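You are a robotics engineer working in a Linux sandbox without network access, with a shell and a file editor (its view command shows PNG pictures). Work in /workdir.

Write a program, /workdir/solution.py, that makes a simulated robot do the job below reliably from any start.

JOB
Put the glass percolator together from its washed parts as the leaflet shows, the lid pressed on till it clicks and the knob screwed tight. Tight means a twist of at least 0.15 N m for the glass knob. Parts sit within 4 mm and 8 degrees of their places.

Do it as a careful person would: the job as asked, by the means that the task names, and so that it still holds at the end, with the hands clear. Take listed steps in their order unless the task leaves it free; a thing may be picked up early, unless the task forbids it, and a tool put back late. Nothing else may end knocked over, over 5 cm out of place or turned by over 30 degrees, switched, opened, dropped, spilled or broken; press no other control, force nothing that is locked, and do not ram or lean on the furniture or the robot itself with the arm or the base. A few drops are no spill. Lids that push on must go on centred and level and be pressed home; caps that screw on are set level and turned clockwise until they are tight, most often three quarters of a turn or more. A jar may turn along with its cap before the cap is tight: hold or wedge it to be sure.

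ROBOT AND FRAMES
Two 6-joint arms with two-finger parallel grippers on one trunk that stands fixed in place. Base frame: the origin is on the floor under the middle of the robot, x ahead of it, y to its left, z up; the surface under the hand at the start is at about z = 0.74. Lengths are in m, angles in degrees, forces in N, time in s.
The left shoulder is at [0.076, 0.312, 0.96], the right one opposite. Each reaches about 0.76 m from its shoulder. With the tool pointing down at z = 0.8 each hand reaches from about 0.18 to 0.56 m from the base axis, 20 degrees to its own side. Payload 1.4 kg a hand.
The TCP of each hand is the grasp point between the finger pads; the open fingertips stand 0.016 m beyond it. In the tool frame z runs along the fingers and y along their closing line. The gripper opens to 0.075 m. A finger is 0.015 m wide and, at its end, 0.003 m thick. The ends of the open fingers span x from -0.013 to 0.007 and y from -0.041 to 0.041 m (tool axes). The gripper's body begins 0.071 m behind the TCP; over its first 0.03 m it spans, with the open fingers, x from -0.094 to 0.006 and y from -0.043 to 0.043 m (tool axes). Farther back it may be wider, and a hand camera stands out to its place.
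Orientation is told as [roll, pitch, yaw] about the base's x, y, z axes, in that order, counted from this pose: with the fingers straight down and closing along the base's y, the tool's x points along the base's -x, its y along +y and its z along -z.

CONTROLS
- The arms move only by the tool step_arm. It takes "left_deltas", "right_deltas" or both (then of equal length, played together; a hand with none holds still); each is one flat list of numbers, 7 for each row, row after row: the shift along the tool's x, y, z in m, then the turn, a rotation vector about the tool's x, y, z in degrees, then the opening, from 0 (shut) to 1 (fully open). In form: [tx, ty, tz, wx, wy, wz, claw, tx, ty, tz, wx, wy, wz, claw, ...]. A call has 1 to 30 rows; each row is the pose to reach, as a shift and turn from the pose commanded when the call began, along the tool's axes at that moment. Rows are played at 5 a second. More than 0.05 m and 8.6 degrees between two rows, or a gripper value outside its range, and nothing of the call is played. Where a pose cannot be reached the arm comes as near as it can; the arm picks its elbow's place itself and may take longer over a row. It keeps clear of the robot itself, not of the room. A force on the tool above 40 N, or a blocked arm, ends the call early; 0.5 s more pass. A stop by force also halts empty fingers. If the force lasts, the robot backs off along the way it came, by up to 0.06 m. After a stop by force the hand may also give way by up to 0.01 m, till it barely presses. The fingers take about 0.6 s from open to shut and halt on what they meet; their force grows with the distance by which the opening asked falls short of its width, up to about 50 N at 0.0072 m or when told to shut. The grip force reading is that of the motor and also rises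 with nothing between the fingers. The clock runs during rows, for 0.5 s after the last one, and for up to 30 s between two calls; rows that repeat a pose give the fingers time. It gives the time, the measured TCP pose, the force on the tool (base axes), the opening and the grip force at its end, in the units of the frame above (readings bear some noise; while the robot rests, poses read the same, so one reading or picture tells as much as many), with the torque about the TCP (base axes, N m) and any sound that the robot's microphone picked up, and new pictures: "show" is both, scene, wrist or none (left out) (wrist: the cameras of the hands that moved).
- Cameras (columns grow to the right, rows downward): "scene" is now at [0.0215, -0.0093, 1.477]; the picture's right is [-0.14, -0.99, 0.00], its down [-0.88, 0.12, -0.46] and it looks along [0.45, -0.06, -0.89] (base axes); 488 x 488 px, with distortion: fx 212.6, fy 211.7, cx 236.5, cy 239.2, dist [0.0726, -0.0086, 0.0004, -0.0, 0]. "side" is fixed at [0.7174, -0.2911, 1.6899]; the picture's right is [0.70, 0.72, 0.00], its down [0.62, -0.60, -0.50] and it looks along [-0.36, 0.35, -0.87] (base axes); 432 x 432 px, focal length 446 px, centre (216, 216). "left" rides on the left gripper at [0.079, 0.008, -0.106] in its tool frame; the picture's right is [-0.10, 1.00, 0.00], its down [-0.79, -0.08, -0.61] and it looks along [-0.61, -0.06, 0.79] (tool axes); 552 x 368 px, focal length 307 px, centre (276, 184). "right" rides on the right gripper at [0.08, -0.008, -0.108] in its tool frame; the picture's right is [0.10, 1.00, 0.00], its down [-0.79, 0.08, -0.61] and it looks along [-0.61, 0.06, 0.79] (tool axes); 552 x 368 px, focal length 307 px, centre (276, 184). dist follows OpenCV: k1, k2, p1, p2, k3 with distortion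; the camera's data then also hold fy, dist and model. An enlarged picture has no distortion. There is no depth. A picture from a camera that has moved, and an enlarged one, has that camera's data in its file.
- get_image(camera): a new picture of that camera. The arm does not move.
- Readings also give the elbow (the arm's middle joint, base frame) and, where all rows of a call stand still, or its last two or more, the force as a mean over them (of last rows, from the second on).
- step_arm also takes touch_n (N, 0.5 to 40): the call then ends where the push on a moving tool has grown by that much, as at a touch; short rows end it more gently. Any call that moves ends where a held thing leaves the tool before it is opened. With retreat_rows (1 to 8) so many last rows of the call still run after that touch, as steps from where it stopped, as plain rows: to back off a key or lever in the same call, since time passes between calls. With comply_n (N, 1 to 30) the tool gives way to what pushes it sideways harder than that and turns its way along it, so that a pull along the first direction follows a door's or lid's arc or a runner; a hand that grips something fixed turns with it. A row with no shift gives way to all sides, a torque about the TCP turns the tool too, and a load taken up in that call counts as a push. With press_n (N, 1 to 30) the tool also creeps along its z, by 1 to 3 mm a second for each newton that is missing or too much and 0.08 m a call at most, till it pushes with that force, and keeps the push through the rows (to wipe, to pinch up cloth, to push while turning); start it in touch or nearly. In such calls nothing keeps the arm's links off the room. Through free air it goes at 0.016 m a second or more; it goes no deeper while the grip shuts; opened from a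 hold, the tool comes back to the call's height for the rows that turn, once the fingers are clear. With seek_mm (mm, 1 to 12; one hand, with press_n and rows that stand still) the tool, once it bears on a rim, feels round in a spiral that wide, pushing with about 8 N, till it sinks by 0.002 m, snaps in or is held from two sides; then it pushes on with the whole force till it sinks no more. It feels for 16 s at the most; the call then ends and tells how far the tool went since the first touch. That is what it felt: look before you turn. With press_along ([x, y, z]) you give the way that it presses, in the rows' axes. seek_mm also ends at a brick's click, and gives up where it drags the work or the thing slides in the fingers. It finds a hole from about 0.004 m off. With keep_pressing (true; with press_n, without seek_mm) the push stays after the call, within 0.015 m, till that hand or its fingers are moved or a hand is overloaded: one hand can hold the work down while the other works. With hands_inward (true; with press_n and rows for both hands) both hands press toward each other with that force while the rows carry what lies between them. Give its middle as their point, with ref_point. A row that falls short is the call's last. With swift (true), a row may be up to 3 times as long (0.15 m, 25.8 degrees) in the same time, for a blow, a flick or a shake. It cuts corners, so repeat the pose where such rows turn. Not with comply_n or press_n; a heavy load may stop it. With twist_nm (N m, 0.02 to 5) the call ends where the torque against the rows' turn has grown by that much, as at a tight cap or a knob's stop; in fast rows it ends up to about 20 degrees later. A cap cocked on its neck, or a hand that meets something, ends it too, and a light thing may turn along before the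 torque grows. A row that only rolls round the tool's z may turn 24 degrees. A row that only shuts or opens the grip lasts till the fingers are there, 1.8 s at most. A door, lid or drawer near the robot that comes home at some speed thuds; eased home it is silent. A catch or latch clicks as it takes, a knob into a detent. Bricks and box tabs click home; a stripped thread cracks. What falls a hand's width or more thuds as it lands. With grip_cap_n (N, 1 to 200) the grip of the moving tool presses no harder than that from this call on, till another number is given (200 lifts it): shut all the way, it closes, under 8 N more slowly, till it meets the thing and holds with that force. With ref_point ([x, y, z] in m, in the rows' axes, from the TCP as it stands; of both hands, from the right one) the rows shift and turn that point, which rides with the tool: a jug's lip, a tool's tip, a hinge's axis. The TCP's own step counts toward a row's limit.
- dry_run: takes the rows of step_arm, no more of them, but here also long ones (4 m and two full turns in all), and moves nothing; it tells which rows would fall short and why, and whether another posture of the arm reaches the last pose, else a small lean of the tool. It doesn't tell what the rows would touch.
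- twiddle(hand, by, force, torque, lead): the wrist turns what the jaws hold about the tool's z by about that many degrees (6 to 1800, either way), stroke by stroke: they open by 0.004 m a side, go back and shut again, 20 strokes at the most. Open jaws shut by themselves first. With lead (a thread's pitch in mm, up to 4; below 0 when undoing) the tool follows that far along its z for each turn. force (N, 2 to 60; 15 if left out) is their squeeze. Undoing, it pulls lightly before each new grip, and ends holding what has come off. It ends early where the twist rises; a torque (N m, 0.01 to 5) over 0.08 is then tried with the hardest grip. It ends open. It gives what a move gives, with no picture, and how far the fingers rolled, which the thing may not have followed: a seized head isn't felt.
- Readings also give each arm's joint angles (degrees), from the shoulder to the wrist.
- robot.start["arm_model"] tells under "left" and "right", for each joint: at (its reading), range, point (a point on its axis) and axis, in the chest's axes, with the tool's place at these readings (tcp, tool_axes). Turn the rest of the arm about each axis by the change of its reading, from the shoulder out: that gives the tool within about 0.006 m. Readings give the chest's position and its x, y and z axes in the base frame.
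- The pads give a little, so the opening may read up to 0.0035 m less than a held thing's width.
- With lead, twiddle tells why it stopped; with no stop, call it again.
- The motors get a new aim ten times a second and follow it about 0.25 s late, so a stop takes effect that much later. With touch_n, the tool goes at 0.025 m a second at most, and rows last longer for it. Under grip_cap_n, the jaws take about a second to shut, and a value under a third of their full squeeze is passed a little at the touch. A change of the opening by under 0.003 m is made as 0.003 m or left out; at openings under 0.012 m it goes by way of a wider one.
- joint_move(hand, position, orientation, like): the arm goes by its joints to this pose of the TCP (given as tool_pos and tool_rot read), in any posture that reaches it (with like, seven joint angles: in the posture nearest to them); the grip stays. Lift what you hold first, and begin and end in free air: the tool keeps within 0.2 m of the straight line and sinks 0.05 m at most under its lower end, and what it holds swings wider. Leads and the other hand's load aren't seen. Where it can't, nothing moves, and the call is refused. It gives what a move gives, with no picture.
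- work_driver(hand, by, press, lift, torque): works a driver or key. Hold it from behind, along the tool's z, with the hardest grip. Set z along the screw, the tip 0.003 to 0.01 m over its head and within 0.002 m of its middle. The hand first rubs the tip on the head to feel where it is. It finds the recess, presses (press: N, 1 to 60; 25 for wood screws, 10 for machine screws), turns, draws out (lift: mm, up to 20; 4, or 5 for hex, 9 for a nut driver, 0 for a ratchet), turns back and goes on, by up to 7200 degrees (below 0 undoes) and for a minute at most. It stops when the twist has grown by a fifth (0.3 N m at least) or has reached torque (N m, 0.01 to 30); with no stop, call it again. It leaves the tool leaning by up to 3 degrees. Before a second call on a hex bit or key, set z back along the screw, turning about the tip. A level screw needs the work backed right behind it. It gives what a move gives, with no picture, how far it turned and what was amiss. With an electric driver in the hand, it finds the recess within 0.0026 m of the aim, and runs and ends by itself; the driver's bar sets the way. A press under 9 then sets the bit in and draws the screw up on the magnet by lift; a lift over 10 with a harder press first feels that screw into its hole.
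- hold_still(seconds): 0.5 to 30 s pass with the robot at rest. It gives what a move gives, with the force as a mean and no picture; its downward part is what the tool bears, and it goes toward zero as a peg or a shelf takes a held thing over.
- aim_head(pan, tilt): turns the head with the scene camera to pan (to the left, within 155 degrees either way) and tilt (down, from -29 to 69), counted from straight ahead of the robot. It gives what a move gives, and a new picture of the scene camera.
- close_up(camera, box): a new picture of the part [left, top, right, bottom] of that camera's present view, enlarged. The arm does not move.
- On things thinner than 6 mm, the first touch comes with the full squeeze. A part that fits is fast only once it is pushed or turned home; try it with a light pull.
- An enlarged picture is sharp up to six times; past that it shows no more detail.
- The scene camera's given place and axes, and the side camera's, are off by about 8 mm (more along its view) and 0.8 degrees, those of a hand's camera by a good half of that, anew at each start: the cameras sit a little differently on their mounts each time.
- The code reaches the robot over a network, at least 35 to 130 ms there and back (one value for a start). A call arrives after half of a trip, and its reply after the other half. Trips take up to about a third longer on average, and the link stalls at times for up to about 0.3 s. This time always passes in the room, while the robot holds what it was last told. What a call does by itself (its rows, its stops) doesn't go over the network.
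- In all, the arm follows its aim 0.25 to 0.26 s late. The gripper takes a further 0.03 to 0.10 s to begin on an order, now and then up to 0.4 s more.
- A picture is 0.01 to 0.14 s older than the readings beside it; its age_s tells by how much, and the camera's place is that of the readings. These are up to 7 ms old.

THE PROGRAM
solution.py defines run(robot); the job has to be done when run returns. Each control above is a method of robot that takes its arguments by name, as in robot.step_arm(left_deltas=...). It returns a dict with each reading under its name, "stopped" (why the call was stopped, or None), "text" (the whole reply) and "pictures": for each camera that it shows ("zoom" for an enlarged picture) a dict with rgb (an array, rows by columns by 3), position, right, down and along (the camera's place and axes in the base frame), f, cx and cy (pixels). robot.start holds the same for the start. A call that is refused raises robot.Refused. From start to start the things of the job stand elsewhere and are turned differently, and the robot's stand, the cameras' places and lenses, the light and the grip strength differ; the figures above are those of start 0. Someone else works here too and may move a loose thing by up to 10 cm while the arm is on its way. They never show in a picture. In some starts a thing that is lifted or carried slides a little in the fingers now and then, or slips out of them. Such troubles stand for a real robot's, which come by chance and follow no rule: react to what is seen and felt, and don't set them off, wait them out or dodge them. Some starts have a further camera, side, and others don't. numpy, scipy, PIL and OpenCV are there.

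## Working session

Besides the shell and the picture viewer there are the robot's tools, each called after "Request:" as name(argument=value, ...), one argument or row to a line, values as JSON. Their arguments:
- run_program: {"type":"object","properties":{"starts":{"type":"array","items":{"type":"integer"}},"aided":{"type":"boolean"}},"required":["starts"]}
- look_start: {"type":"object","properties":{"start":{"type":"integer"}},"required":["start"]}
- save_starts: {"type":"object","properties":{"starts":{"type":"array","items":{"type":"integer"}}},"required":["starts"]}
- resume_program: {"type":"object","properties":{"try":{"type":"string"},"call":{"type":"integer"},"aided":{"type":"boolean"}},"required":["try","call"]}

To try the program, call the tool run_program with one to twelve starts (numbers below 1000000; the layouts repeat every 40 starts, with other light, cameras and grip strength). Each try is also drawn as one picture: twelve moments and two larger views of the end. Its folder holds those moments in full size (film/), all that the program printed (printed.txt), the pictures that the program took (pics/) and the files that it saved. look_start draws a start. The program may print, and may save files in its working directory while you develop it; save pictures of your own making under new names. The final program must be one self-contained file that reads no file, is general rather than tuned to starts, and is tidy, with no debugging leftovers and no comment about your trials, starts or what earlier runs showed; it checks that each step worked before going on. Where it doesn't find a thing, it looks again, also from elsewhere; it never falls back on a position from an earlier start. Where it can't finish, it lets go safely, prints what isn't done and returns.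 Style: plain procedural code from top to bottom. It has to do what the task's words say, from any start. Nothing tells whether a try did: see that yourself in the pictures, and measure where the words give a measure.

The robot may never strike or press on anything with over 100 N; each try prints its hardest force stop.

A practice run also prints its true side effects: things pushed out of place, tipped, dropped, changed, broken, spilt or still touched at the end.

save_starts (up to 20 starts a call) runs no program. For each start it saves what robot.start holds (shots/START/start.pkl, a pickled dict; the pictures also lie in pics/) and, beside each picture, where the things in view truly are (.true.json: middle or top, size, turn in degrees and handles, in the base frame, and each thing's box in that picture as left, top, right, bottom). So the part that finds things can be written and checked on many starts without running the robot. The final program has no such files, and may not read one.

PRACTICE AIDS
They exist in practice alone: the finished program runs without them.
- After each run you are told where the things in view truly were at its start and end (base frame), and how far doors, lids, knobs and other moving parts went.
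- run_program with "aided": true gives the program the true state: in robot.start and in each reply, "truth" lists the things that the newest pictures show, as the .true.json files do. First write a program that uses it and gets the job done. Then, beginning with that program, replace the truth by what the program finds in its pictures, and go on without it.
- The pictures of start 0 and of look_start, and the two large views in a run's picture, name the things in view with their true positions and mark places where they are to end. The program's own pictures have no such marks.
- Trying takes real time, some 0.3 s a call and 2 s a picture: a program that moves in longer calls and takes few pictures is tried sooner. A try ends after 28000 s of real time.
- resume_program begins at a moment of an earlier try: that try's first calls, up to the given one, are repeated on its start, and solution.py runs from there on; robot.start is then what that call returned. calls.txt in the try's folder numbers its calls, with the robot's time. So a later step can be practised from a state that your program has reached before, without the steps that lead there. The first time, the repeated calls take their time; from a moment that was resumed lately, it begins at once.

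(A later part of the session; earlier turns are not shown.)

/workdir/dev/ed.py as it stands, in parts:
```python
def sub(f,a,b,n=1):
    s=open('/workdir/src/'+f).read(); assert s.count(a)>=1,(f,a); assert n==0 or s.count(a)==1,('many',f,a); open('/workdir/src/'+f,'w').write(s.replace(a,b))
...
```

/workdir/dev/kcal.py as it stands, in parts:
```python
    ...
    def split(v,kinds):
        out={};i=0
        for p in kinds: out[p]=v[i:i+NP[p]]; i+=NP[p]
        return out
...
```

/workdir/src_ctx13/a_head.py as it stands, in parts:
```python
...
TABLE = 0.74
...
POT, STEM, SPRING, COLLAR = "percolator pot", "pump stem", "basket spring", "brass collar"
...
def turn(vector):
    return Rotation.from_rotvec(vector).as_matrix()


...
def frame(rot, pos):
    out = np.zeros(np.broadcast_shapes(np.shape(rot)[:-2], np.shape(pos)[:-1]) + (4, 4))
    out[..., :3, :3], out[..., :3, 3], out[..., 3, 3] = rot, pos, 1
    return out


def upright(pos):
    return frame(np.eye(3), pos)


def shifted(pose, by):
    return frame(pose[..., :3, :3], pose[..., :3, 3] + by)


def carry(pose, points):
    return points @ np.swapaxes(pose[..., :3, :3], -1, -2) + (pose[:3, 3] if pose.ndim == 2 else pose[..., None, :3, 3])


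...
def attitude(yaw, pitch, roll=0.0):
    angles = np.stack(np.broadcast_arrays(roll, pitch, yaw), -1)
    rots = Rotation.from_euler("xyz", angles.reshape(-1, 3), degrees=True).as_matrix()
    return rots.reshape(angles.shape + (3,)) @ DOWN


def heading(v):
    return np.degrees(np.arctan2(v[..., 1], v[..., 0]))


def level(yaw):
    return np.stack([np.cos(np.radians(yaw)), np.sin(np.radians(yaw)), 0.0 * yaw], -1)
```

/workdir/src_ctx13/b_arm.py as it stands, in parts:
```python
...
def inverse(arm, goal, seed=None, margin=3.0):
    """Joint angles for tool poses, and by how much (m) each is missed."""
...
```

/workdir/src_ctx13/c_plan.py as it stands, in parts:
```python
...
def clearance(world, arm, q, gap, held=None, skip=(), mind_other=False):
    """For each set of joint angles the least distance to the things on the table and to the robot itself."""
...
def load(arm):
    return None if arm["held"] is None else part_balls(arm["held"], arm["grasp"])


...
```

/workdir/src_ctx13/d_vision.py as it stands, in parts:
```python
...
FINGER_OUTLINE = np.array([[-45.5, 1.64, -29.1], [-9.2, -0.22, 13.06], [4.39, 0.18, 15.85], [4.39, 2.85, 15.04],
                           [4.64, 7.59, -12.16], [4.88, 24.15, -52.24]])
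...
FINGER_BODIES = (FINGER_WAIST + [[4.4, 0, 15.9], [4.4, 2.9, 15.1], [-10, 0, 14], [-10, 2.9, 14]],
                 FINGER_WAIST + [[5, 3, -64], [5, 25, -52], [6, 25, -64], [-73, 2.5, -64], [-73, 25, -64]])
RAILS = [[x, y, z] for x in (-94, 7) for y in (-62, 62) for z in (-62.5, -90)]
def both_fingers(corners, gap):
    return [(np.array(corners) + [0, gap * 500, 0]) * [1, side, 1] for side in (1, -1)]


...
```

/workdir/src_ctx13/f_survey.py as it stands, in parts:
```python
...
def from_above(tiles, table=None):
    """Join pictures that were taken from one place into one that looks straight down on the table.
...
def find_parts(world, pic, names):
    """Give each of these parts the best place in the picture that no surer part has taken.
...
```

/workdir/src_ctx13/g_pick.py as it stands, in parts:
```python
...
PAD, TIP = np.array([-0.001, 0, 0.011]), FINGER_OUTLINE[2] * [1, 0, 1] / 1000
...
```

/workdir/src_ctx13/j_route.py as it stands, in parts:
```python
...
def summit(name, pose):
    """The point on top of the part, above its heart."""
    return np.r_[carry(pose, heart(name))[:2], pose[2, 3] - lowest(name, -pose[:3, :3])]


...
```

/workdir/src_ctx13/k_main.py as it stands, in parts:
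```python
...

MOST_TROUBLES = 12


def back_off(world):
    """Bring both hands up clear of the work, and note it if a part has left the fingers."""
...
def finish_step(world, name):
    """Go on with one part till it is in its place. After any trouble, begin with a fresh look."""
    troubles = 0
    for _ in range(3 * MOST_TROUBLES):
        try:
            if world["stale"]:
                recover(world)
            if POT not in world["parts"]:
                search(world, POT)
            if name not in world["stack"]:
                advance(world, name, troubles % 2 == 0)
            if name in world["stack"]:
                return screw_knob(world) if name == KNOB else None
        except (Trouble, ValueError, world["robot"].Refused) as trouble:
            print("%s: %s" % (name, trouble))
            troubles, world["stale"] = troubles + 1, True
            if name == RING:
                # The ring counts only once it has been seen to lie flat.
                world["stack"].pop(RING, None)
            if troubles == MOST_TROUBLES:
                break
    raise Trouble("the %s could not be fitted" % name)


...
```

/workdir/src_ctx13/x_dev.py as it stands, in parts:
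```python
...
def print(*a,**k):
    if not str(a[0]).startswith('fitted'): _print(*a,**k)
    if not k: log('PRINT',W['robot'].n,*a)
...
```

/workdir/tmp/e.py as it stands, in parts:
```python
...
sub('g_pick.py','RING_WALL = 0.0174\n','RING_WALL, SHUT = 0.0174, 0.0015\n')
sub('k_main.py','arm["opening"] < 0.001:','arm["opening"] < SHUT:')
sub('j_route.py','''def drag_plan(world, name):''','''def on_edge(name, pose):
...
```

```bash
cd /workdir; sed -n '/STATE.*knob/,/entered knob/p' runs/072_start130/log.txt | grep -v "^survey\|look perc\| line " | cut -c1-150 | head -50; awk '$1>=572 && $1<=582 || $1>=606 && $1<=617 || $1>=645 && $1<=660' runs/072_start130/moves.txt | sed 's/aim \[[^]]*\]//; s/sag.*//; s/[a-z_]*>[a-z_]*>\([a-z_]*>[a-z_]*\)/\1/' | cut -c1-150
```

```text
STATE 567 glass knob
  567 route knob drag=-6.72 left=1.0 how=[ -9.86 -52.  ] shift=[-0.07 -0.04  0.  ]
   look glass knob s0.48 d [-5.73 -1.55 -0.2 ] tilt [-0.02 -0.43]
   look glass knob s0.45 d [-0.15 -1.26  0.36] tilt [-0.55 -0.32]
   look glass knob s0.44 d [-0.14 -1.26  0.38] tilt [-0.93 -0.11]
   look glass knob s0.42 d [-0.14 -0.25  0.07] tilt [-0.22 -0.08]
   look glass knob s0.44 d [ 0.01 -0.29  0.07] tilt [-0.46 -0.12]
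  581 dragged knob  true-pot [279.39 209.86] z 0 tilt 0 F [1. 0. 1.] yaws [-81.0, -11.0, 113.0]
  582 route knob cost=1.19 left=1.0 yaw=-44.29 pitch=-34.0 goal=0.0
   look glass knob s0.08 d [ 21.6    9.12 -21.12] tilt [-5.79 -4.  ]
  tipped glass knob s0.06 at [686.64 154.21 717.7 ] axis [-0.02 -0.01  1.  ]
  tipped glass knob s0.07 at [674.68 164.14 728.57] axis [ 0. -0.  1.]
PRINT 586 glass knob: the glass knob is not where it was
  587 trouble knob  true-pot [279.39 209.86] z 0 tilt 0 F [-0. -0.  1.] yaws [-81.0, -11.0, 113.0]
  600 route knob drag=-5.91 left=1.0 how=[ 20.17 -58.  ] shift=[-0.07 -0.04  0.  ]
   look glass knob s0.48 d [-13.56  -2.82   9.39] tilt [-2.64  0.25]
   look glass knob s0.46 d [-1.93  2.03  0.81] tilt [-0.99 -0.98]
   look glass knob s0.48 d [-0.02  1.92  0.62] tilt [-0.23 -0.15]
   look glass knob s0.50 d [ 2.01  0.7  -0.48] tilt [-0.48 -1.24]
   look glass knob s0.52 d [ 2.17  0.67 -0.53] tilt [-0.55 -1.12]
  617 dragged knob  true-pot [279.39 209.86] z 0 tilt 0 F [-1.  1. -1.] yaws [-81.0, -11.0, 113.0]
  618 route knob cost=1.48 left=1.0 yaw=-13.43 pitch=-28.0 goal=0.0
   look glass knob s0.10 d [ 14.77 -12.73 -33.35] tilt [3.07 4.54]
  tipped glass knob s0.13 at [676.13 174.46 777.86] axis [-0.16 -0.99 -0.04]
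  tipped glass knob s0.06 at [719.66 151.86 726.22] axis [0.01 0.01 1.  ]
PRINT 622 glass knob: the glass knob is not where it was
  623 trouble knob  true-pot [279.39 209.86] z 0 tilt 0 F [1. 1. 0.] yaws [-81.0, -11.0, 113.0]
  636 route knob drag=-5.69 left=1.0 how=[-54.81 -58.  ] shift=[-0.07 -0.04  0.  ]
   look glass knob s0.45 d [-12.74  -3.59   9.76] tilt [-2.28 -2.64]
   look glass knob s0.46 d [-3.33 -0.84  1.11] tilt [-0.68  0.29]
   look glass knob s0.46 d [-0.58 -3.03  0.06] tilt [-1.42  0.98]
   look glass knob s0.49 d [0.21 1.49 0.13] tilt [-1.08  0.71]
   look glass knob s0.45 d [ 5.34 -1.95 -1.66] tilt [0.38 0.29]
  650 dragged knob  true-pot [209.39 175.86] z 0 tilt 0 F [-1.  1.  1.] yaws [-80.0, -11.0, 113.0]
  651 route knob cost=2.55 left=1.0 yaw=0.9 pitch=-34.0 goal=0.0
   look glass knob s0.54 d [ 2.91  2.98 -0.49] tilt [-0.75  0.14]
  tipped glass knob s0.53 at [681.45 147.61 740.8 ] axis [-0.  0.  1.]
  tipped glass knob s0.51 at [680.93 147.55 741.05] axis [-0.01  0.    1.  ]
   look glass knob s0.50 d [-0.42 -0.78  0.23] tilt [0.16 0.14]
   look glass knob s0.48 d [ 0.81  1.98 -0.1 ] tilt [-1.08  0.06]
   look glass knob s0.44 d [0.55 2.   0.09] tilt [0.02 0.13]
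   look glass knob s0.50 d [ 0.39 -0.12 -0.22] tilt [-1.36  0.48]
  674 picked knob grasp=[ 5.63 -0.24 20.84] open=36.5 pitch=-32.7 roll=0.64 true-pot [209.39 178.86] z 42 tilt 0 | bel [221.65 182.85  44.04] F [-1.  
   look glass knob s0.50 d [-0.12  0.2   0.08] tilt [-0.34  0.09]
   look pot lid s0.63 d [9.23 4.6  0.94] tilt [0.11 0.21]
   look glass knob s0.49 d [-0.2   0.28  0.09] tilt [ 0.15 -0.34]
   look pot lid s0.65 d [-0.37 -0.22  0.79] tilt [0.06 0.2 ]
   look glass knob s0.52 d [-0.05  0.03  0.02] tilt [-0.43  0.22]
   look pot lid s0.66 d [0.98 0.64 0.06] tilt [0.01 0.27]
  697 entered knob ok=1.0 true-pot [ 0.39 -2.14] z 153 tilt 0 | bel [ -0.33  -1.13 152.27] F [-1.  2. -1.] yaws [-119.0, -11.0, 113.0]
573 l reach>glide n6  q [11.4  65.7  59.14 -0.35 92.7   0.1 ] tcp [739.4 179.6 791. ] F [-1.  1. -0.] 
576 l settle>creep n3  q [11.42 66.39 59.18 -0.41 92.7   0.  ] tcp [737.4 180.  783.2] F [0. 0. 1.] 
577 l reach>glide n5  q [11.39 66.82 59.31 -2.18 92.61  0.1 ] tcp [741.  179.2 782.5] F [-3.  0.  0.] 
578 l slide_along>press n5  q [11.4  67.1  59.06 -1.96 92.6   0.1 ] tcp [740.6 179.2 780.5] F [ 1. -0.  4.] 
579 l slide_along>shove n17  q [ 17.71  55.76  86.64 -14.34  98.79   4.  ] tcp [656.1 146.9 755.1] F [5. 0. 0.] 
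580 l slide_along>press n5  q [ 17.62  55.76  86.75 -14.52  98.89   3.9 ] tcp [656.3 148.2 754.9] F [1. 0. 1.] 
582 l reach>glide n8  q [17.51 51.7  85.96 -8.53 98.8   3.9 ] tcp [654.6 149.5 784.2] F [-0. -0. -1.] 
607 l reach>glide n6  q [  8.43  62.25  72.55 -16.43  89.2   28.5 ] tcp [739.1 183.7 790.2] F [-3.  0.  0.] 
610 l settle>creep n3  q [  8.29  63.63  72.42 -19.04  89.31  28.5 ] tcp [743.2 185.  784.2] F [ 0.  0. -0.] 
611 l settle>creep n3  q [  8.29  63.6   72.44 -19.03  89.31  28.5 ] tcp [743.1 185.  784.3] F [ 1.  0. -0.] 
612 l settle>creep n3  q [  8.26  63.57  72.49 -18.7   89.31  28.5 ] tcp [742.1 185.5 783.3] F [-1.  1. -0.] 
613 l reach>glide n6  q [  8.29  64.56  70.69 -18.1   89.2   28.5 ] tcp [746.4 184.2 782.9] F [0. 0. 0.] 
614 l slide_along>press n5  q [  8.3   64.75  70.66 -17.93  89.31  28.5 ] tcp [745.6 184.6 780.4] F [1. 0. 3.] 
615 l slide_along>shove n17  q [ 14.31  54.55  96.   -28.7   96.4   31.3 ] tcp [660.4 154.9 755.2] F [ 5.  0. -0.] 
616 l slide_along>press n5  q [ 14.23  54.52  96.1  -28.8   96.49  31.2 ] tcp [660.5 156.1 755.2] F [-1.  1. -1.] 
646 l reach>glide n6  q [ 14.87  64.22  72.31 -18.55  94.89 -44.7 ] tcp [741.6 180.3 783.1] F [-2. -0.  1.] 
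647 l slide_along>press n5  q [ 14.86  64.38  72.32 -18.39  94.82 -44.6 ] tcp [740.7 180.4 780.7] F [-1. -1.  3.] 
648 l slide_along>shove n17  q [ 21.92  54.32  93.59 -28.8  101.79 -41.  ] tcp [668.8 142.  780.8] F [ 4. -0.  3.] 
649 l slide_along>press n5  q [ 21.8   54.13  94.04 -29.59 102.02 -41.2 ] tcp [669.4 143.9 782.5] F [-1.  1.  1.] 
651 l reach>glide n8  q [ 21.67  48.62  93.9  -23.5  102.   -41.3 ] tcp [669.1 145.2 819.5] F [ 0.  1. -0.] 
652 l travel>glide n21  q [ 17.53  63.36  49.98  30.49 100.79  12.9 ] tcp [673.2 144.8 808.1] F [-5.  3.  0.] 
656 l reach>glide n6  q [ 17.11  64.72  51.7   27.49 100.8   12.9 ] tcp [674.1 149.2 789.6] F [-3.  1. -1.] 
658 l reach>glide n7  q [ 17.25  67.41  53.03  23.63 100.81  12.9 ] tcp [673.8 147.9 760.9] F [ 2. -1. -1.] 
659 l settle>creep n3  q [ 17.53  67.31  53.18  23.57 100.82  12.9 ] tcp [672.8 145.2 761.1] F [-0.  0.  1.] 
660 l settle>creep n3  q [ 17.43  67.28  53.19  23.6  100.82  12.89] tcp [673.  146.2 761.3] F [-0.  0.  0.] 
```

```bash
cd /workdir/dev; python3 - <<'E'
from ed import *
sub('k_main.py',"MOST_TROUBLES = 12\n","""MOST_TROUBLES = 12
# A step may end in a trouble that it has noticed, or over a picture or a pose that cannot be reckoned with.
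SETBACKS = Trouble, ValueError, LookupError, cv2.error
""")
sub('k_main.py','except (Trouble, ValueError, world["robot"].Refused) as trouble:','except (*SETBACKS, world["robot"].Refused) as trouble:',0)
E
cd ..; python3 dev/final.py; awk 'length>120{print FILENAME": "FNR}' solution.py; grep -n "note(\|open(\|pickle\|truth\|start [0-9]\|trial\|debug" solution.py; python3 -m pyflakes solution.py 2>&1 | head; python3 -c "import solution"; md5sum solution.py
```

```text
unused top ['run']
2465 lines; over 130: 0 over 120: 0
python3.13: No module named pyflakes
e529e9e04de974ba7c704c69347d9422  solution.py
```

Request:
run_program(
  starts=[28,29,30,31,32,33],
)

```text
start 28: the program ran to its end; ended at 1066 s after 692 calls; force stops 0; side effects: none; picture: runs/073_start28/film.png
truly, at the start (base frame, m): percolator pot middle [0.456, -0.009, 0.806], turned -73.0 degrees; pump stem middle [0.271, 0.066, 0.811], turned -129.0 degrees; basket spring middle [0.313, 0.151, 0.749], turned 156.0 degrees; brass collar middle [0.482, 0.192, 0.744], turned -138.0 degrees; coffee basket middle [0.293, -0.074, 0.758], turned 122.0 degrees; mesh filter middle [0.54, -0.182, 0.75], turned 74.0 degrees; spreader plate middle [0.493, 0.363, 0.748], turned 7.0 degrees; sealing ring middle [0.37, 0.17, 0.762], turned -90.0 degrees; pot lid middle [0.429, -0.219, 0.756], turned -158.0 degrees; glass knob middle [0.313, -0.193, 0.754], turned 124.0 degrees; draining board middle [0.37, 0.22, 0.75], turned -90.0 degrees
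truly, at the end (base frame, m): percolator pot middle [0.457, -0.007, 0.806], turned -78.0 degrees; pump stem middle [0.453, 0.006, 0.815], turned -158.0 degrees; basket spring middle [0.453, 0.006, 0.811], turned 158.0 degrees; brass collar middle [0.453, 0.006, 0.824], turned 165.0 degrees; coffee basket middle [0.453, 0.006, 0.847], turned 135.0 degrees; mesh filter middle [0.453, 0.006, 0.841], turned 93.0 degrees; spreader plate middle [0.454, 0.006, 0.872], turned -44.0 degrees; sealing ring middle [0.454, 0.005, 0.885], turned -136.0 degrees; pot lid middle [0.454, 0.006, 0.881], turned -151.0 degrees; glass knob middle [0.454, 0.006, 0.901], turned 122.0 degrees
fitted: the pump stem
basket spring: the left arm stopped: out of reach
fitted: the basket spring
fitted: the brass collar
fitted: the coffee basket
fitted: the mesh filter
fitted: the spreader plate
fitted: the pot lid
fitted: the sealing ring
fitted: the glass knob
The percolator is put together.

start 29: the program ran to its end; ended at 1131 s after 734 calls; force stops 0; side effects: none; picture: runs/073_start29/film.png
truly, at the start (base frame, m): percolator pot middle [0.38, -0.024, 0.806], turned -88.0 degrees; pump stem middle [0.455, 0.169, 0.811], turned -177.0 degrees; basket spring middle [0.477, 0.109, 0.749], turned -71.0 degrees; brass collar middle [0.377, 0.154, 0.744], turned -110.0 degrees; coffee basket middle [0.46, -0.24, 0.758], turned -170.0 degrees; mesh filter middle [0.231, -0.183, 0.75], turned -3.0 degrees; spreader plate middle [0.488, 0.347, 0.748], turned -3.0 degrees; sealing ring middle [0.3, 0.129, 0.762], turned -83.0 degrees; pot lid middle [0.232, -0.025, 0.756], turned -171.0 degrees; glass knob middle [0.258, -0.319, 0.754], turned 48.0 degrees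; draining board middle [0.294, 0.179, 0.75], turned -83.0 degrees; leaflet middle [0.687, 0.094, 0.873], turned -89.0 degrees
truly, at the end (base frame, m): percolator pot middle [0.379, -0.025, 0.806], turned -88.0 degrees; pump stem middle [0.378, -0.013, 0.815], turned 158.0 degrees; basket spring middle [0.377, -0.012, 0.811], turned -137.0 degrees; brass collar middle [0.377, -0.013, 0.824], turned -158.0 degrees; coffee basket middle [0.377, -0.013, 0.847], turned -138.0 degrees; mesh filter middle [0.377, -0.013, 0.841], turned 109.0 degrees; spreader plate middle [0.377, -0.013, 0.872], turned -54.0 degrees; sealing ring middle [0.378, -0.012, 0.885], turned 6.0 degrees; pot lid middle [0.379, -0.012, 0.881], turned -148.0 degrees; glass knob middle [0.379, -0.012, 0.901], turned -30.0 degrees; draining board middle [0.29, 0.181, 0.75], turned -84.0 degrees
fitted: the pump stem
fitted: the basket spring
fitted: the brass collar
fitted: the coffee basket
fitted: the mesh filter
fitted: the spreader plate
pot lid: the left arm stopped: stopped in row 6 (left hand): the held thing left the tool; the commanded pose is now the measured one
fitted: the pot lid
fitted: the sealing ring
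fitted: the glass knob
The percolator is put together.

start 30: the program ran to its end; ended at 1026 s after 680 calls; force stops 0; side effects: none; picture: runs/073_start30/film.png
truly, at the start (base frame, m): percolator pot middle [0.438, -0.291, 0.806], turned -18.0 degrees; pump stem middle [0.294, 0.165, 0.811], turned -166.0 degrees; basket spring middle [0.557, 0.01, 0.749], turned 156.0 degrees; brass collar middle [0.511, 0.297, 0.746], turned 17.0 degrees; coffee basket middle [0.448, -0.515, 0.758], turned -86.0 degrees; mesh filter middle [0.456, -0.143, 0.75], turned 131.0 degrees; spreader plate middle [0.544, 0.284, 0.748], turned -71.0 degrees; sealing ring middle [0.381, 0.139, 0.762], turned -93.0 degrees; pot lid middle [0.414, 0.0, 0.756], turned -59.0 degrees; glass knob middle [0.376, -0.41, 0.754], turned -58.0 degrees; draining board middle [0.383, 0.189, 0.75], turned -93.0 degrees
truly, at the end (base frame, m): percolator pot middle [0.437, -0.292, 0.806], turned -19.0 degrees; pump stem middle [0.424, -0.287, 0.815], turned 131.0 degrees; basket spring middle [0.424, -0.287, 0.811], turned 118.0 degrees; brass collar middle [0.424, -0.287, 0.824], turned -48.0 degrees; coffee basket middle [0.424, -0.287, 0.847], turned -56.0 degrees; mesh filter middle [0.424, -0.287, 0.841], turned 111.0 degrees; spreader plate middle [0.425, -0.287, 0.872], turned -134.0 degrees; sealing ring middle [0.425, -0.288, 0.885], turned -117.0 degrees; pot lid middle [0.425, -0.287, 0.881], turned -108.0 degrees; glass knob middle [0.425, -0.287, 0.901], turned -56.0 degrees
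fitted: the pump stem
fitted: the basket spring
fitted: the brass collar
fitted: the coffee basket
fitted: the mesh filter
fitted: the spreader plate
fitted: the pot lid
fitted: the sealing ring
fitted: the glass knob
The percolator is put together.

start 31: the program ran to its end; ended at 994 s after 628 calls; force stops 0; side effects: none; picture: runs/073_start31/film.png
truly, at the start (base frame, m): percolator pot middle [0.326, -0.035, 0.806], turned -149.0 degrees; pump stem middle [0.451, 0.13, 0.811], turned -7.0 degrees; basket spring middle [0.493, 0.223, 0.749], turned 29.0 degrees; brass collar middle [0.326, 0.309, 0.744], turned 137.0 degrees; coffee basket middle [0.336, -0.447, 0.758], turned 178.0 degrees; mesh filter middle [0.511, -0.137, 0.75], turned 105.0 degrees; spreader plate middle [0.553, -0.049, 0.748], turned -9.0 degrees; sealing ring middle [0.228, 0.136, 0.762], turned -107.0 degrees; pot lid middle [0.364, -0.236, 0.756], turned -88.0 degrees; glass knob middle [0.22, -0.24, 0.754], turned -79.0 degrees; draining board middle [0.243, 0.184, 0.75], turned -107.0 degrees
truly, at the end (base frame, m): percolator pot middle [0.327, -0.035, 0.806], turned -152.0 degrees; pump stem middle [0.337, -0.029, 0.815], turned -38.0 degrees; basket spring middle [0.337, -0.029, 0.811], turned -15.0 degrees; brass collar middle [0.337, -0.029, 0.824], turned 129.0 degrees; coffee basket middle [0.337, -0.029, 0.847], turned -115.0 degrees; mesh filter middle [0.336, -0.029, 0.841], turned 161.0 degrees; spreader plate middle [0.338, -0.029, 0.872], turned 5.0 degrees; sealing ring middle [0.338, -0.029, 0.885], turned 137.0 degrees; pot lid middle [0.338, -0.029, 0.881], turned -73.0 degrees; glass knob middle [0.338, -0.029, 0.901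], turned -88.0 degrees; draining board middle [0.242, 0.184, 0.75], turned -107.0 degrees
fitted: the pump stem
fitted: the basket spring
fitted: the brass collar
fitted: the coffee basket
mesh filter: the mesh filter is not where it was
fitted: the mesh filter
fitted: the spreader plate
fitted: the pot lid
fitted: the sealing ring
fitted: the glass knob
The percolator is put together.

start 32: the program ran to its end; ended at 1487 s after 626 calls; force stops 0; side effects: none; picture: runs/073_start32/film.png
truly, at the start (base frame, m): percolator pot middle [0.318, -0.036, 0.806], turned 91.0 degrees; pump stem middle [0.404, 0.142, 0.811], turned -138.0 degrees; basket spring middle [0.385, 0.317, 0.749], turned -78.0 degrees; coffee basket middle [0.473, -0.031, 0.758], turned -11.0 degrees; mesh filter middle [0.44, -0.142, 0.75], turned 137.0 degrees; spreader plate middle [0.45, 0.315, 0.748], turned -82.0 degrees; sealing ring middle [0.241, 0.261, 0.762], turned -124.0 degrees; pot lid middle [0.29, -0.277, 0.756], turned -125.0 degrees; glass knob middle [0.635, -0.191, 0.754], turned -36.0 degrees; draining board middle [0.269, 0.302, 0.75], turned -124.0 degrees
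truly, at the end (base frame, m): percolator pot middle [0.318, -0.036, 0.806], turned 91.0 degrees; pump stem middle [0.319, -0.049, 0.815], turned 178.0 degrees; basket spring middle [0.319, -0.049, 0.811], turned -148.0 degrees; coffee basket middle [0.473, -0.031, 0.758], turned -11.0 degrees; mesh filter middle [0.44, -0.142, 0.75], turned 137.0 degrees; spreader plate middle [0.45, 0.315, 0.748], turned -82.0 degrees; sealing ring middle [0.241, 0.261, 0.762], turned -124.0 degrees; pot lid middle [0.29, -0.277, 0.756], turned -125.0 degrees; glass knob middle [0.635, -0.191, 0.754], turned -36.0 degrees; draining board middle [0.269, 0.302, 0.75], turned -124.0 degrees
fitted: the pump stem
fitted: the basket spring
brass collar: no hand can take the brass collar where it is
brass collar: no hand can take the brass collar where it is
brass collar: the brass collar is not under the hand
brass collar: no hand can take the brass collar where it is
brass collar: no hand can take the brass collar where it is
brass collar: no hand can take the brass collar where it is
brass collar: the brass collar is not where it was
brass collar: the brass collar is not in the fingers
brass collar: the brass collar is not where it was
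brass collar: no hand can take the brass collar where it is
brass collar: no hand can take the brass collar where it is
brass collar: the brass collar is not where it was
giving up: the brass collar could not be fitted
not done: brass collar, coffee basket, mesh filter, spreader plate, pot lid, sealing ring, glass knob

start 33: the program ran to its end; ended at 963 s after 632 calls; force stops 0; side effects: none; picture: runs/073_start33/film.png
truly, at the start (base frame, m): percolator pot middle [0.473, -0.004, 0.806], turned -95.0 degrees; pump stem middle [0.601, 0.178, 0.811], turned -134.0 degrees; basket spring middle [0.441, 0.357, 0.749], turned 180.0 degrees; brass collar middle [0.227, 0.041, 0.744], turned 37.0 degrees; coffee basket middle [0.319, -0.467, 0.758], turned -131.0 degrees; mesh filter middle [0.554, -0.171, 0.75], turned -136.0 degrees; spreader plate middle [0.462, 0.221, 0.748], turned -103.0 degrees; sealing ring middle [0.288, 0.156, 0.762], turned -75.0 degrees; pot lid middle [0.285, -0.072, 0.756], turned 163.0 degrees; glass knob middle [0.4, -0.328, 0.754], turned 90.0 degrees; draining board middle [0.275, 0.204, 0.75], turned -75.0 degrees
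truly, at the end (base frame, m): percolator pot middle [0.473, -0.004, 0.806], turned -96.0 degrees; pump stem middle [0.473, 0.008, 0.815], turned -141.0 degrees; basket spring middle [0.473, 0.008, 0.811], turned 166.0 degrees; brass collar middle [0.473, 0.008, 0.824], turned 8.0 degrees; coffee basket middle [0.472, 0.008, 0.847], turned -48.0 degrees; mesh filter middle [0.473, 0.007, 0.841], turned -114.0 degrees; spreader plate middle [0.473, 0.008, 0.872], turned -128.0 degrees; sealing ring middle [0.474, 0.008, 0.885], turned 6.0 degrees; pot lid middle [0.474, 0.008, 0.881], turned 174.0 degrees; glass knob middle [0.474, 0.008, 0.901], turned 112.0 degrees; draining board middle [0.274, 0.205, 0.75], turned -75.0 degrees
fitted: the pump stem
fitted: the basket spring
fitted: the brass collar
fitted: the coffee basket
fitted: the mesh filter
fitted: the spreader plate
fitted: the pot lid
fitted: the sealing ring
fitted: the glass knob
The percolator is put together.
```

View /workdir/runs/073_start32/film.png

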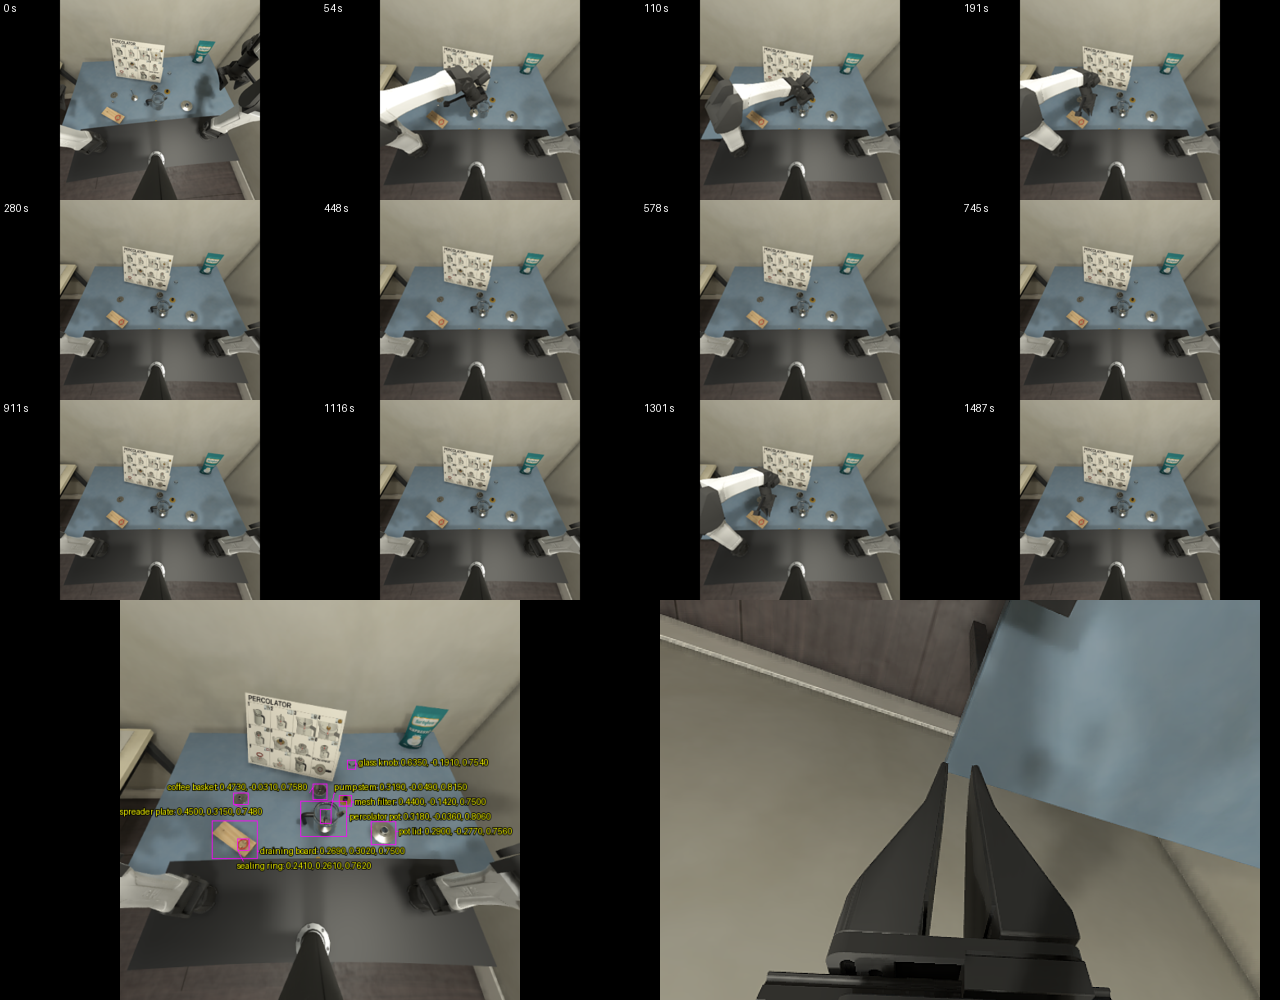

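```bash
cd /workdir; cp solution.py tmp/final_v1.py; ls runs/073_start32/ runs/073_start32/film; ls runs/073_start32/pics | wc -l; awk '{print $4}' runs/073_start32/calls.txt | head -190 | cut -c1-1 | tr -d '\n'
```

```text
runs/073_start32/:
calls.txt
film
film.png
pics
printed.txt
solution.py

runs/073_start32/film:
00_0s.png
01_54s.png
02_110s.png
03_191s.png
04_280s.png
05_448s.png
06_578s.png
07_745s.png
08_911s.png
09_1116s.png
10_1301s.png
11_1487s.png
764
scscscscssaccccccccscsscscsssscsccscsscscsssssccscscscsssscscccssccssssssccsssccsssssscccscccsssscccssscccsaccccccccsscccsssscccssscccsaccccccccsscccsssscccssscccscccsscccscccsscccscccsscccs
```

```bash
cd /workdir; cat > src/y_t.py <<'E'
UPTO=3; MOST_TROUBLES=3
E
dev/b.sh x_dev.py y_t.py
```

```text
(no output)
```

Request:
run_program(
  starts=[32],
  aided=true,
)

```text
start 32: the program ran to its end; ended at 442 s after 216 calls; force stops 0; side effects: none; picture: runs/074_start32/film.png
truly, at the start (base frame, m): percolator pot middle [0.318, -0.036, 0.806], turned 91.0 degrees; pump stem middle [0.404, 0.142, 0.811], turned -138.0 degrees; basket spring middle [0.385, 0.317, 0.749], turned -78.0 degrees; coffee basket middle [0.473, -0.031, 0.758], turned -11.0 degrees; mesh filter middle [0.44, -0.142, 0.75], turned 137.0 degrees; spreader plate middle [0.45, 0.315, 0.748], turned -82.0 degrees; sealing ring middle [0.241, 0.261, 0.762], turned -124.0 degrees; pot lid middle [0.29, -0.277, 0.756], turned -125.0 degrees; glass knob middle [0.635, -0.191, 0.754], turned -36.0 degrees; draining board middle [0.269, 0.302, 0.75], turned -124.0 degrees
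truly, at the end (base frame, m): percolator pot middle [0.318, -0.036, 0.806], turned 91.0 degrees; pump stem middle [0.317, -0.048, 0.815], turned 178.0 degrees; basket spring middle [0.317, -0.049, 0.811], turned -150.0 degrees; brass collar middle [0.185, -0.02, 0.744], turned 16.0 degrees; coffee basket middle [0.473, -0.031, 0.758], turned -11.0 degrees; mesh filter middle [0.44, -0.142, 0.75], turned 137.0 degrees; spreader plate middle [0.45, 0.315, 0.748], turned -82.0 degrees; sealing ring middle [0.241, 0.261, 0.762], turned -124.0 degrees; pot lid middle [0.29, -0.277, 0.756], turned -125.0 degrees; glass knob middle [0.635, -0.191, 0.754], turned -36.0 degrees; draining board middle [0.269, 0.302, 0.75], turned -124.0 degrees
brass collar: no hand can take the brass collar where it is
brass collar: no hand can take the brass collar where it is
brass collar: no hand can take the brass collar where it is
giving up: the brass collar could not be fitted
not done: brass collar, coffee basket, mesh filter, spreader plate, pot lid, sealing ring, glass knob
END 292s [('stem', 4, 0), ('spring', 62, 0), ('collar', 0, 0), ('basket', 0, 0), ('filter', 0, 0), ('plate', 0, 0), ('lid', 0, 0), ('ring', 20, 0), ('knob', 0, 0)]
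```

```bash
cd /workdir; sed -n '/STATE.*collar/,$p' runs/074_start32/log.txt | cut -c1-200 | grep -v "^survey"; python3 - <<'E'
import pickle,glob
for f in sorted(glob.glob('/workdir/runs/074_start32/hand*.pkl')):
    print(f[-9:],pickle.load(open(f,'rb'))[1].get('brass collar'))
P=pickle.load(open('/workdir/runs/074_start32/pics.pkl','rb'))
print([(i,p[0]) for i,p in enumerate(P) if 'collar' in p[0]])
E
```

```text
STATE 104 brass collar
  hand view 108 [0.32 0.15 1.04]
  hand view 115 [ 0.31 -0.13  1.07]
  hand view 121 [0.18 0.17 1.05]
PRINT 121 brass collar: no hand can take the brass collar where it is
  122 trouble collar  true-pot [-133.21   27.8 ] z 0 tilt 0 F [ 0. -0. -1.]
  hand view 139 [0.39 0.12 1.05]
  hand view 146 [ 0.38 -0.17  1.06]
  hand view 152 [0.18 0.17 1.05]
PRINT 152 brass collar: no hand can take the brass collar where it is
  153 trouble collar  true-pot [-133.21   27.8 ] z 0 tilt 0 F [ 1.  2. -1.]
  hand view 169 [0.39 0.12 1.05]
  hand view 176 [ 0.38 -0.17  1.07]
  hand view 182 [0.18 0.17 1.05]
  hand view 186 [0.18 0.45 1.06]
  hand view 191 [ 0.18 -0.17  1.06]
  hand view 195 [ 0.18 -0.45  1.07]
  hand view 200 [0.33 0.17 1.04]
  hand view 204 [0.33 0.45 1.04]
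  hand view 209 [ 0.32 -0.17  1.05]
  hand view 213 [ 0.32 -0.45  1.05]
PRINT 213 brass collar: no hand can take the brass collar where it is
PRINT 213 giving up: the brass collar could not be fitted
  214 trouble collar  true-pot [-133.21   27.8 ] z 0 tilt 0 F [-1.  0. -0.]
PRINT 215 not done: brass collar, coffee basket, mesh filter, spreader plate, pot lid, sealing ring, glass knob
PRINT 216 END 292s [('stem', 4, 0), ('spring', 62, 0), ('collar', 0, 0), ('basket', 0, 0), ('filter', 0, 0), ('plate', 0, 0), ('lid', 0, 0), ('ring', 20, 0), ('knob', 0, 0)]
left err [-0.16  0.    0.02  4.3   1.06 -1.6  -0.15 -1.11  9.2  -3.39 -5.33] kick [0.72 1.6  1.   1.41 1.15 0.92 0.76 1.6  1.   1.39 1.15 0.92]
right err [ 0.    0.02  0.01  0.13 -0.01  0.   -0.   -0.94 -0.91  0.11 -8.46] kick [0.52 1.6  1.   1.3  1.15 0.92 0.52 1.6  1.   1.3  1.15 0.92]
peak MB 515
hand1.pkl None
and10.pkl {'name': 'brass collar', 'centre': [0.185, -0.02, 0.744], 'size': [0.02, 0.019, 0.009], 'yaw': 16.0, 'tilt': 0, 'foot_top_z': [0.74, 0.749]}
and11.pkl {'name': 'brass collar', 'centre': [0.185, -0.02, 0.744], 'size': [0.02, 0.019, 0.009], 'yaw': 16.0, 'tilt': 0, 'foot_top_z': [0.74, 0.749]}
and12.pkl {'name': 'brass collar', 'centre': [0.185, -0.02, 0.744], 'size': [0.02, 0.019, 0.009], 'yaw': 16.0, 'tilt': 0, 'foot_top_z': [0.74, 0.749]}
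and13.pkl {'name': 'brass collar', 'centre': [0.185, -0.02, 0.744], 'size': [0.02, 0.019, 0.009], 'yaw': 16.0, 'tilt': 0, 'foot_top_z': [0.74, 0.749]}
and14.pkl {'name': 'brass collar', 'centre': [0.185, -0.02, 0.744], 'size': [0.02, 0.019, 0.009], 'yaw': 16.0, 'tilt': 0, 'foot_top_z': [0.74, 0.749]}
and15.pkl {'name': 'brass collar', 'centre': [0.185, -0.02, 0.744], 'size': [0.02, 0.019, 0.009], 'yaw': 16.0, 'tilt': 0, 'foot_top_z': [0.74, 0.749]}
and16.pkl {'name': 'brass collar', 'centre': [0.185, -0.02, 0.744], 'size': [0.02, 0.019, 0.009], 'yaw': 16.0, 'tilt': 0, 'foot_top_z': [0.74, 0.749]}
hand2.pkl None
hand3.pkl None
hand4.pkl {'name': 'brass collar', 'centre': [0.185, -0.02, 0.744], 'size': [0.02, 0.019, 0.009], 'yaw': 16.0, 'tilt': 0, 'foot_top_z': [0.74, 0.749]}
hand5.pkl {'name': 'brass collar', 'centre': [0.185, -0.02, 0.744], 'size': [0.02, 0.019, 0.009], 'yaw': 16.0, 'tilt': 0, 'foot_top_z': [0.74, 0.749]}
hand6.pkl {'name': 'brass collar', 'centre': [0.185, -0.02, 0.744], 'size': [0.02, 0.019, 0.009], 'yaw': 16.0, 'tilt': 0, 'foot_top_z': [0.74, 0.749]}
hand7.pkl {'name': 'brass collar', 'centre': [0.185, -0.02, 0.744], 'size': [0.02, 0.019, 0.009], 'yaw': 16.0, 'tilt': 0, 'foot_top_z': [0.74, 0.749]}
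hand8.pkl {'name': 'brass collar', 'centre': [0.185, -0.02, 0.744], 'size': [0.02, 0.019, 0.009], 'yaw': 16.0, 'tilt': 0, 'foot_top_z': [0.74, 0.749]}
hand9.pkl {'name': 'brass collar', 'centre': [0.185, -0.02, 0.744], 'size': [0.02, 0.019, 0.009], 'yaw': 16.0, 'tilt': 0, 'foot_top_z': [0.74, 0.749]}
[(33, 'trouble brass collar'), (34, 'trouble brass collar'), (35, 'trouble brass collar')]
```

```bash
cd /workdir/dev; cat > t12.py <<'E'
from t5 import *
w,tr,_,_=pickle.load(open('/workdir/runs/074_start32/state_104.pkl','rb'))
print({k.split()[1]:np.round(p[:2,3],3) for k,p in w['parts'].items()}, heading(w['parts'][POT][:3,0]))
for f in (3,6,9):
    d=pickle.load(open('/workdir/runs/074_start32/hand%d.pkl'%f,'rb')); pic=from_above(d[0],d[2]); print(find_parts(w,pic,[COLLAR])[0])
at=np.array([0.195,-0.022,TABLE]); w['parts'][COLLAR]=upright(at)
for h,arm in w['arms'].items():
    print(h,arm['drift'][:3,3],arm['base'])
    Y,P,Rr=np.meshgrid(np.arange(-180,180,10.),np.arange(-50,61,10.),np.arange(-40,41,10.),indexing='ij')
    rot=attitude(Y,P,Rr); pos=at-rot@PAD; pos[...,2]=at[2]+0.0015-(rot[...,2,:]@FINGER_OUTLINE[1:3].T/1000).min(-1)
    goals=frame(rot,pos).reshape(-1,4,4); q,miss=inverse(arm,goals); ok=miss<0.001
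    room=np.full(len(q),-9.); room[ok]=clearance(w,arm,q[ok],0.04,None,(COLLAR,)); room=room.reshape(Y.shape)
    for k,r in enumerate(np.arange(-40,41,10.)):
        rr=room[...,k]; idx=np.argsort(-rr.ravel())[:4]
        print('roll',r,[(int(Y[...,k].ravel()[i]),int(P[...,k].ravel()[i]),round(1000*rr.ravel()[i])) for i in idx])
E
python3 t12.py
```

```text
{'pot': array([ 0.32, -0.04]), 'ring': array([0.24, 0.26]), 'basket': array([ 0.47, -0.02]), 'lid': array([ 0.29, -0.27]), 'filter': array([ 0.43, -0.13]), 'knob': array([ 0.62, -0.18]), 'plate': array([0.44, 0.31])} 99.0
{'brass collar': array([[ 1.  ,  0.  ,  0.  ,  0.18],
       [ 0.  ,  1.  ,  0.  , -0.02],
       [ 0.  ,  0.  ,  1.  ,  0.74],
       [ 0.  ,  0.  ,  0.  ,  1.  ]])}
{'brass collar': array([[ 1.  ,  0.  ,  0.  ,  0.18],
       [ 0.  ,  1.  ,  0.  , -0.02],
       [ 0.  ,  0.  ,  1.  ,  0.74],
       [ 0.  ,  0.  ,  0.  ,  1.  ]])}
{'brass collar': array([[ 1.  ,  0.  ,  0.  ,  0.18],
       [ 0.  ,  1.  ,  0.  , -0.02],
       [ 0.  ,  0.  ,  1.  ,  0.74],
       [ 0.  ,  0.  ,  0.  ,  1.  ]])}
left [ 0.03 -0.01 -0.01] [0.06 0.3  0.92]
roll -40.0 [(-60, -40, -13), (-50, -40, -15), (-60, -50, -16), (-70, -50, -16)]
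roll -30.0 [(-80, -50, -9), (30, 30, -9), (30, 40, -11), (-100, 10, -13)]
roll -20.0 [(20, 10, -8), (40, 30, -8), (-80, 20, -11), (-100, -50, -11)]
roll -10.0 [(30, 10, -8), (50, 30, -10), (-70, 20, -13), (20, 0, -13)]
roll 0.0 [(-60, 30, -11), (60, 50, -11), (60, 30, -11), (30, 0, -12)]
roll 10.0 [(60, 50, -15), (70, 50, -15), (50, 0, -15), (-50, 20, -16)]
roll 20.0 [(70, 40, -17), (-40, 20, -17), (-20, 0, -18), (-30, 10, -19)]
roll 30.0 [(80, 40, -11), (-20, 10, -21), (-30, 10, -24), (80, 30, -25)]
roll 40.0 [(90, 40, -24), (80, 40, -27), (-180, -50, -29), (90, 30, -29)]
right [ 0.01  0.   -0.01] [ 0.06 -0.3   0.92]
roll -40.0 [(30, 10, -25), (20, 10, -25), (-40, -10, -26), (-100, 40, -27)]
roll -30.0 [(30, 20, -9), (10, 10, -13), (20, 10, -13), (30, 10, -14)]
roll -20.0 [(40, 30, -5), (20, 10, -5), (30, 10, -5), (40, 20, -6)]
roll -10.0 [(50, 30, -2), (40, 10, -5), (30, 10, -6), (50, 20, -7)]
roll 0.0 [(60, 30, -2), (50, 10, -5), (60, 20, -6), (40, 0, -7)]
roll 10.0 [(70, 30, 1), (70, 20, -2), (70, 10, -5), (60, 0, -6)]
roll 20.0 [(80, 30, 2), (80, 0, -2), (90, 0, -2), (90, 30, -2)]
roll 30.0 [(90, 20, -11), (100, 0, -12), (100, 10, -13), (110, -10, -13)]
roll 40.0 [(60, -50, -20), (100, 0, -22), (-20, 40, -23), (-20, 30, -25)]
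```

```bash
cd /workdir/dev; cat > t13.py <<'E'
from t5 import *
w,tr,_,_=pickle.load(open('/workdir/runs/074_start32/state_104.pkl','rb'))
at=np.array([0.182,-0.02,TABLE]); w['parts'][COLLAR]=upright(at); top=summit(COLLAR,upright(at))
corners = np.vstack(both_fingers(FINGER_BODIES[0][4:], 0)) / 1000
for h,arm in w['arms'].items():
    bearing=heading(top-arm['base']); print(h,bearing)
    Y,L,A=np.meshgrid(np.arange(-150,151,15.),np.arange(0,61,10.),np.arange(0,360,30.),indexing='ij')
    rots=(turn((level(bearing+A-90)*np.radians(L)[...,None]).reshape(-1,3))@attitude(bearing+Y,0).reshape(-1,3,3))
    weights = np.exp(-rots[:, 2] @ corners.T / 0.001); tips = weights @ corners / weights.sum(1, keepdims=True)
    goals = frame(rots, top - (rots @ tips[..., None])[..., 0])
    q,miss=inverse(arm,goals); ok=miss<0.001
    room=np.full(len(q),-9.); room[ok]=clearance(w,arm,q[ok],0.0,None,(COLLAR,))
    rails = carry(goals, np.array(RAILS) / 1000)[..., 2].min(1) - TABLE
    for i in np.argsort(-room)[:14]:
        s=''
        for sh in ([0.04,0,0],[0.03,0.03,0],[0.03,-0.03,0],[0.02,0.06,0],[0.02,-0.06,0],[0,0,0.04],[0.04,0,0.04],[0.02,0,0.04]):
            q2,m2=inverse(arm,shifted(goals[i],np.array(sh)),q[i]); s+=' %4d'%(1000*clearance(w,arm,q2,0,None,(COLLAR,)) if m2<0.001 else -99)
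        print('yaw',Y.ravel()[i],'lean',L.ravel()[i],'toward',A.ravel()[i],'room %.0f rails %.0f'%(1000*room[i],1000*rails[i]),s,q[i].round(0))
E
python3 t13.py
```

```text
left -69.12098311944258
yaw -45.0 lean 50.0 toward 300.0 room -8 rails 45   -25  -11  -24    7  -22   -8  -17   -3 [ 51.  30. 131.   5.  41. -56.]
yaw 0.0 lean 30.0 toward 210.0 room -9 rails 23   -37  -36  -99  -52  -99   -9  -99  -18 [65. 64. 67. 77. 77. -8.]
yaw -30.0 lean 40.0 toward 300.0 room -9 rails 47   -36  -15  -27    2  -19   -6  -27  -10 [ 55.  30. 126.  11.  51. -39.]
yaw 75.0 lean 20.0 toward 330.0 room -10 rails 53   -29  -21  -43   -9  -30   -9  -28  -18 [ 57.  27. 132.   7.  76.  65.]
yaw 60.0 lean 10.0 toward 330.0 room -10 rails 75   -49  -28  -41   -6  -37   -9  -38  -25 [ 61.  31. 120.  22.  83.  52.]
yaw 60.0 lean 20.0 toward 330.0 room -10 rails 61   -42  -21  -41  -13  -38   -8  -33  -21 [ 58.  27. 129.   9.  76.  50.]
yaw -30.0 lean 50.0 toward 300.0 room -10 rails 34   -41  -16  -36   -8  -32   -5  -24  -16 [ 51.  33. 128.   7.  41. -42.]
yaw 75.0 lean 30.0 toward 330.0 room -10 rails 35   -29  -25  -35   -9  -35  -11  -20   -6 [ 54.  27. 140.  -8.  68.  64.]
yaw 75.0 lean 10.0 toward 330.0 room -11 rails 71   -42  -19  -44  -16  -28  -10  -25  -25 [ 60.  29. 123.  20.  83.  67.]
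yaw 0.0 lean 20.0 toward 270.0 room -11 rails 61   -45  -45  -26  -21   -7  -10  -38  -28 [ 61.  42. 102.  40.  69.  -9.]
yaw 90.0 lean 20.0 toward 300.0 room -11 rails 45   -26  -34  -47   -9  -42  -15  -23  -17 [ 55.  32. 125.  18.  70.  77.]
yaw -15.0 lean 30.0 toward 210.0 room -12 rails 24   -35  -33  -99  -44  -99   -7  -99  -16 [ 66.  64.  68.  76.  76. -22.]
yaw -30.0 lean 30.0 toward 270.0 room -12 rails 49   -41  -25  -30  -22   -7   -7  -36  -18 [ 60.  42. 102.  42.  60. -41.]
yaw 60.0 lean 0.0 toward 150.0 room -12 rails 86   -46  -32  -44  -10  -28   -6  -39  -26 [ 64.  36. 110.  35.  89.  55.]
right 66.43185978952258
yaw 0.0 lean 30.0 toward 150.0 room 3 rails 23   -27   -9  -24  -99  -29    0  -24  -11 [61. 57. 80. 71. 77. -9.]
yaw 0.0 lean 20.0 toward 90.0 room 1 rails 61   -30  -16  -33    0  -36    3  -30  -12 [ 56.  37. 110.  37.  70. -11.]
yaw 15.0 lean 30.0 toward 150.0 room 1 rails 24   -20   -8  -21  -99  -31    2  -20    0 [ 62.  57.  81.  70.  77. -23.]
yaw 0.0 lean 20.0 toward 120.0 room -1 rails 48   -36  -15  -27    5  -30    0  -26  -16 [ 58.  43. 100.  49.  74. -10.]
yaw -45.0 lean 30.0 toward 180.0 room -1 rails 24   -31  -24  -32  -99  -43   -5  -28  -18 [63. 58. 79. 73. 91. 42.]
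yaw 15.0 lean 40.0 toward 150.0 room -1 rails 2   -99  -99  -30  -99  -44  -99  -99  -99 [ 60.  67.  67.  84.  74. -27.]
yaw -30.0 lean 20.0 toward 150.0 room -2 rails 52   -31  -30  -37    1  -46   -4  -29  -21 [59. 48. 94. 57. 82. 21.]
yaw -15.0 lean 20.0 toward 120.0 room -2 rails 45   -31  -25  -36   -3  -45   -2  -29  -20 [ 57.  43. 101.  49.  74.   4.]
yaw 30.0 lean 30.0 toward 120.0 room -2 rails 46   -27  -31  -29  -25  -32    3  -21   -3 [ 58.  49.  92.  59.  66. -43.]
yaw -60.0 lean 30.0 toward 180.0 room -3 rails 27   -28  -33  -44  -99  -40   -5  -26  -14 [62. 56. 82. 73. 92. 56.]
yaw 30.0 lean 30.0 toward 90.0 room -3 rails 49   -30  -11  -33  -14  -23    3  -30  -14 [ 55.  37. 110.  40.  60. -43.]
yaw 15.0 lean 20.0 toward 120.0 room -3 rails 53   -18   -5  -23    7  -18    3  -18   -2 [ 60.  43. 100.  50.  73. -23.]
yaw 30.0 lean 40.0 toward 60.0 room -4 rails 47   -38  -22  -26   -9  -15    3  -36  -16 [ 50.  26. 132.  12.  51. -43.]
yaw 15.0 lean 20.0 toward 90.0 room -4 rails 61   -24   -8  -23    6  -17    3  -24   -7 [ 58.  36. 111.  37.  69. -24.]
```

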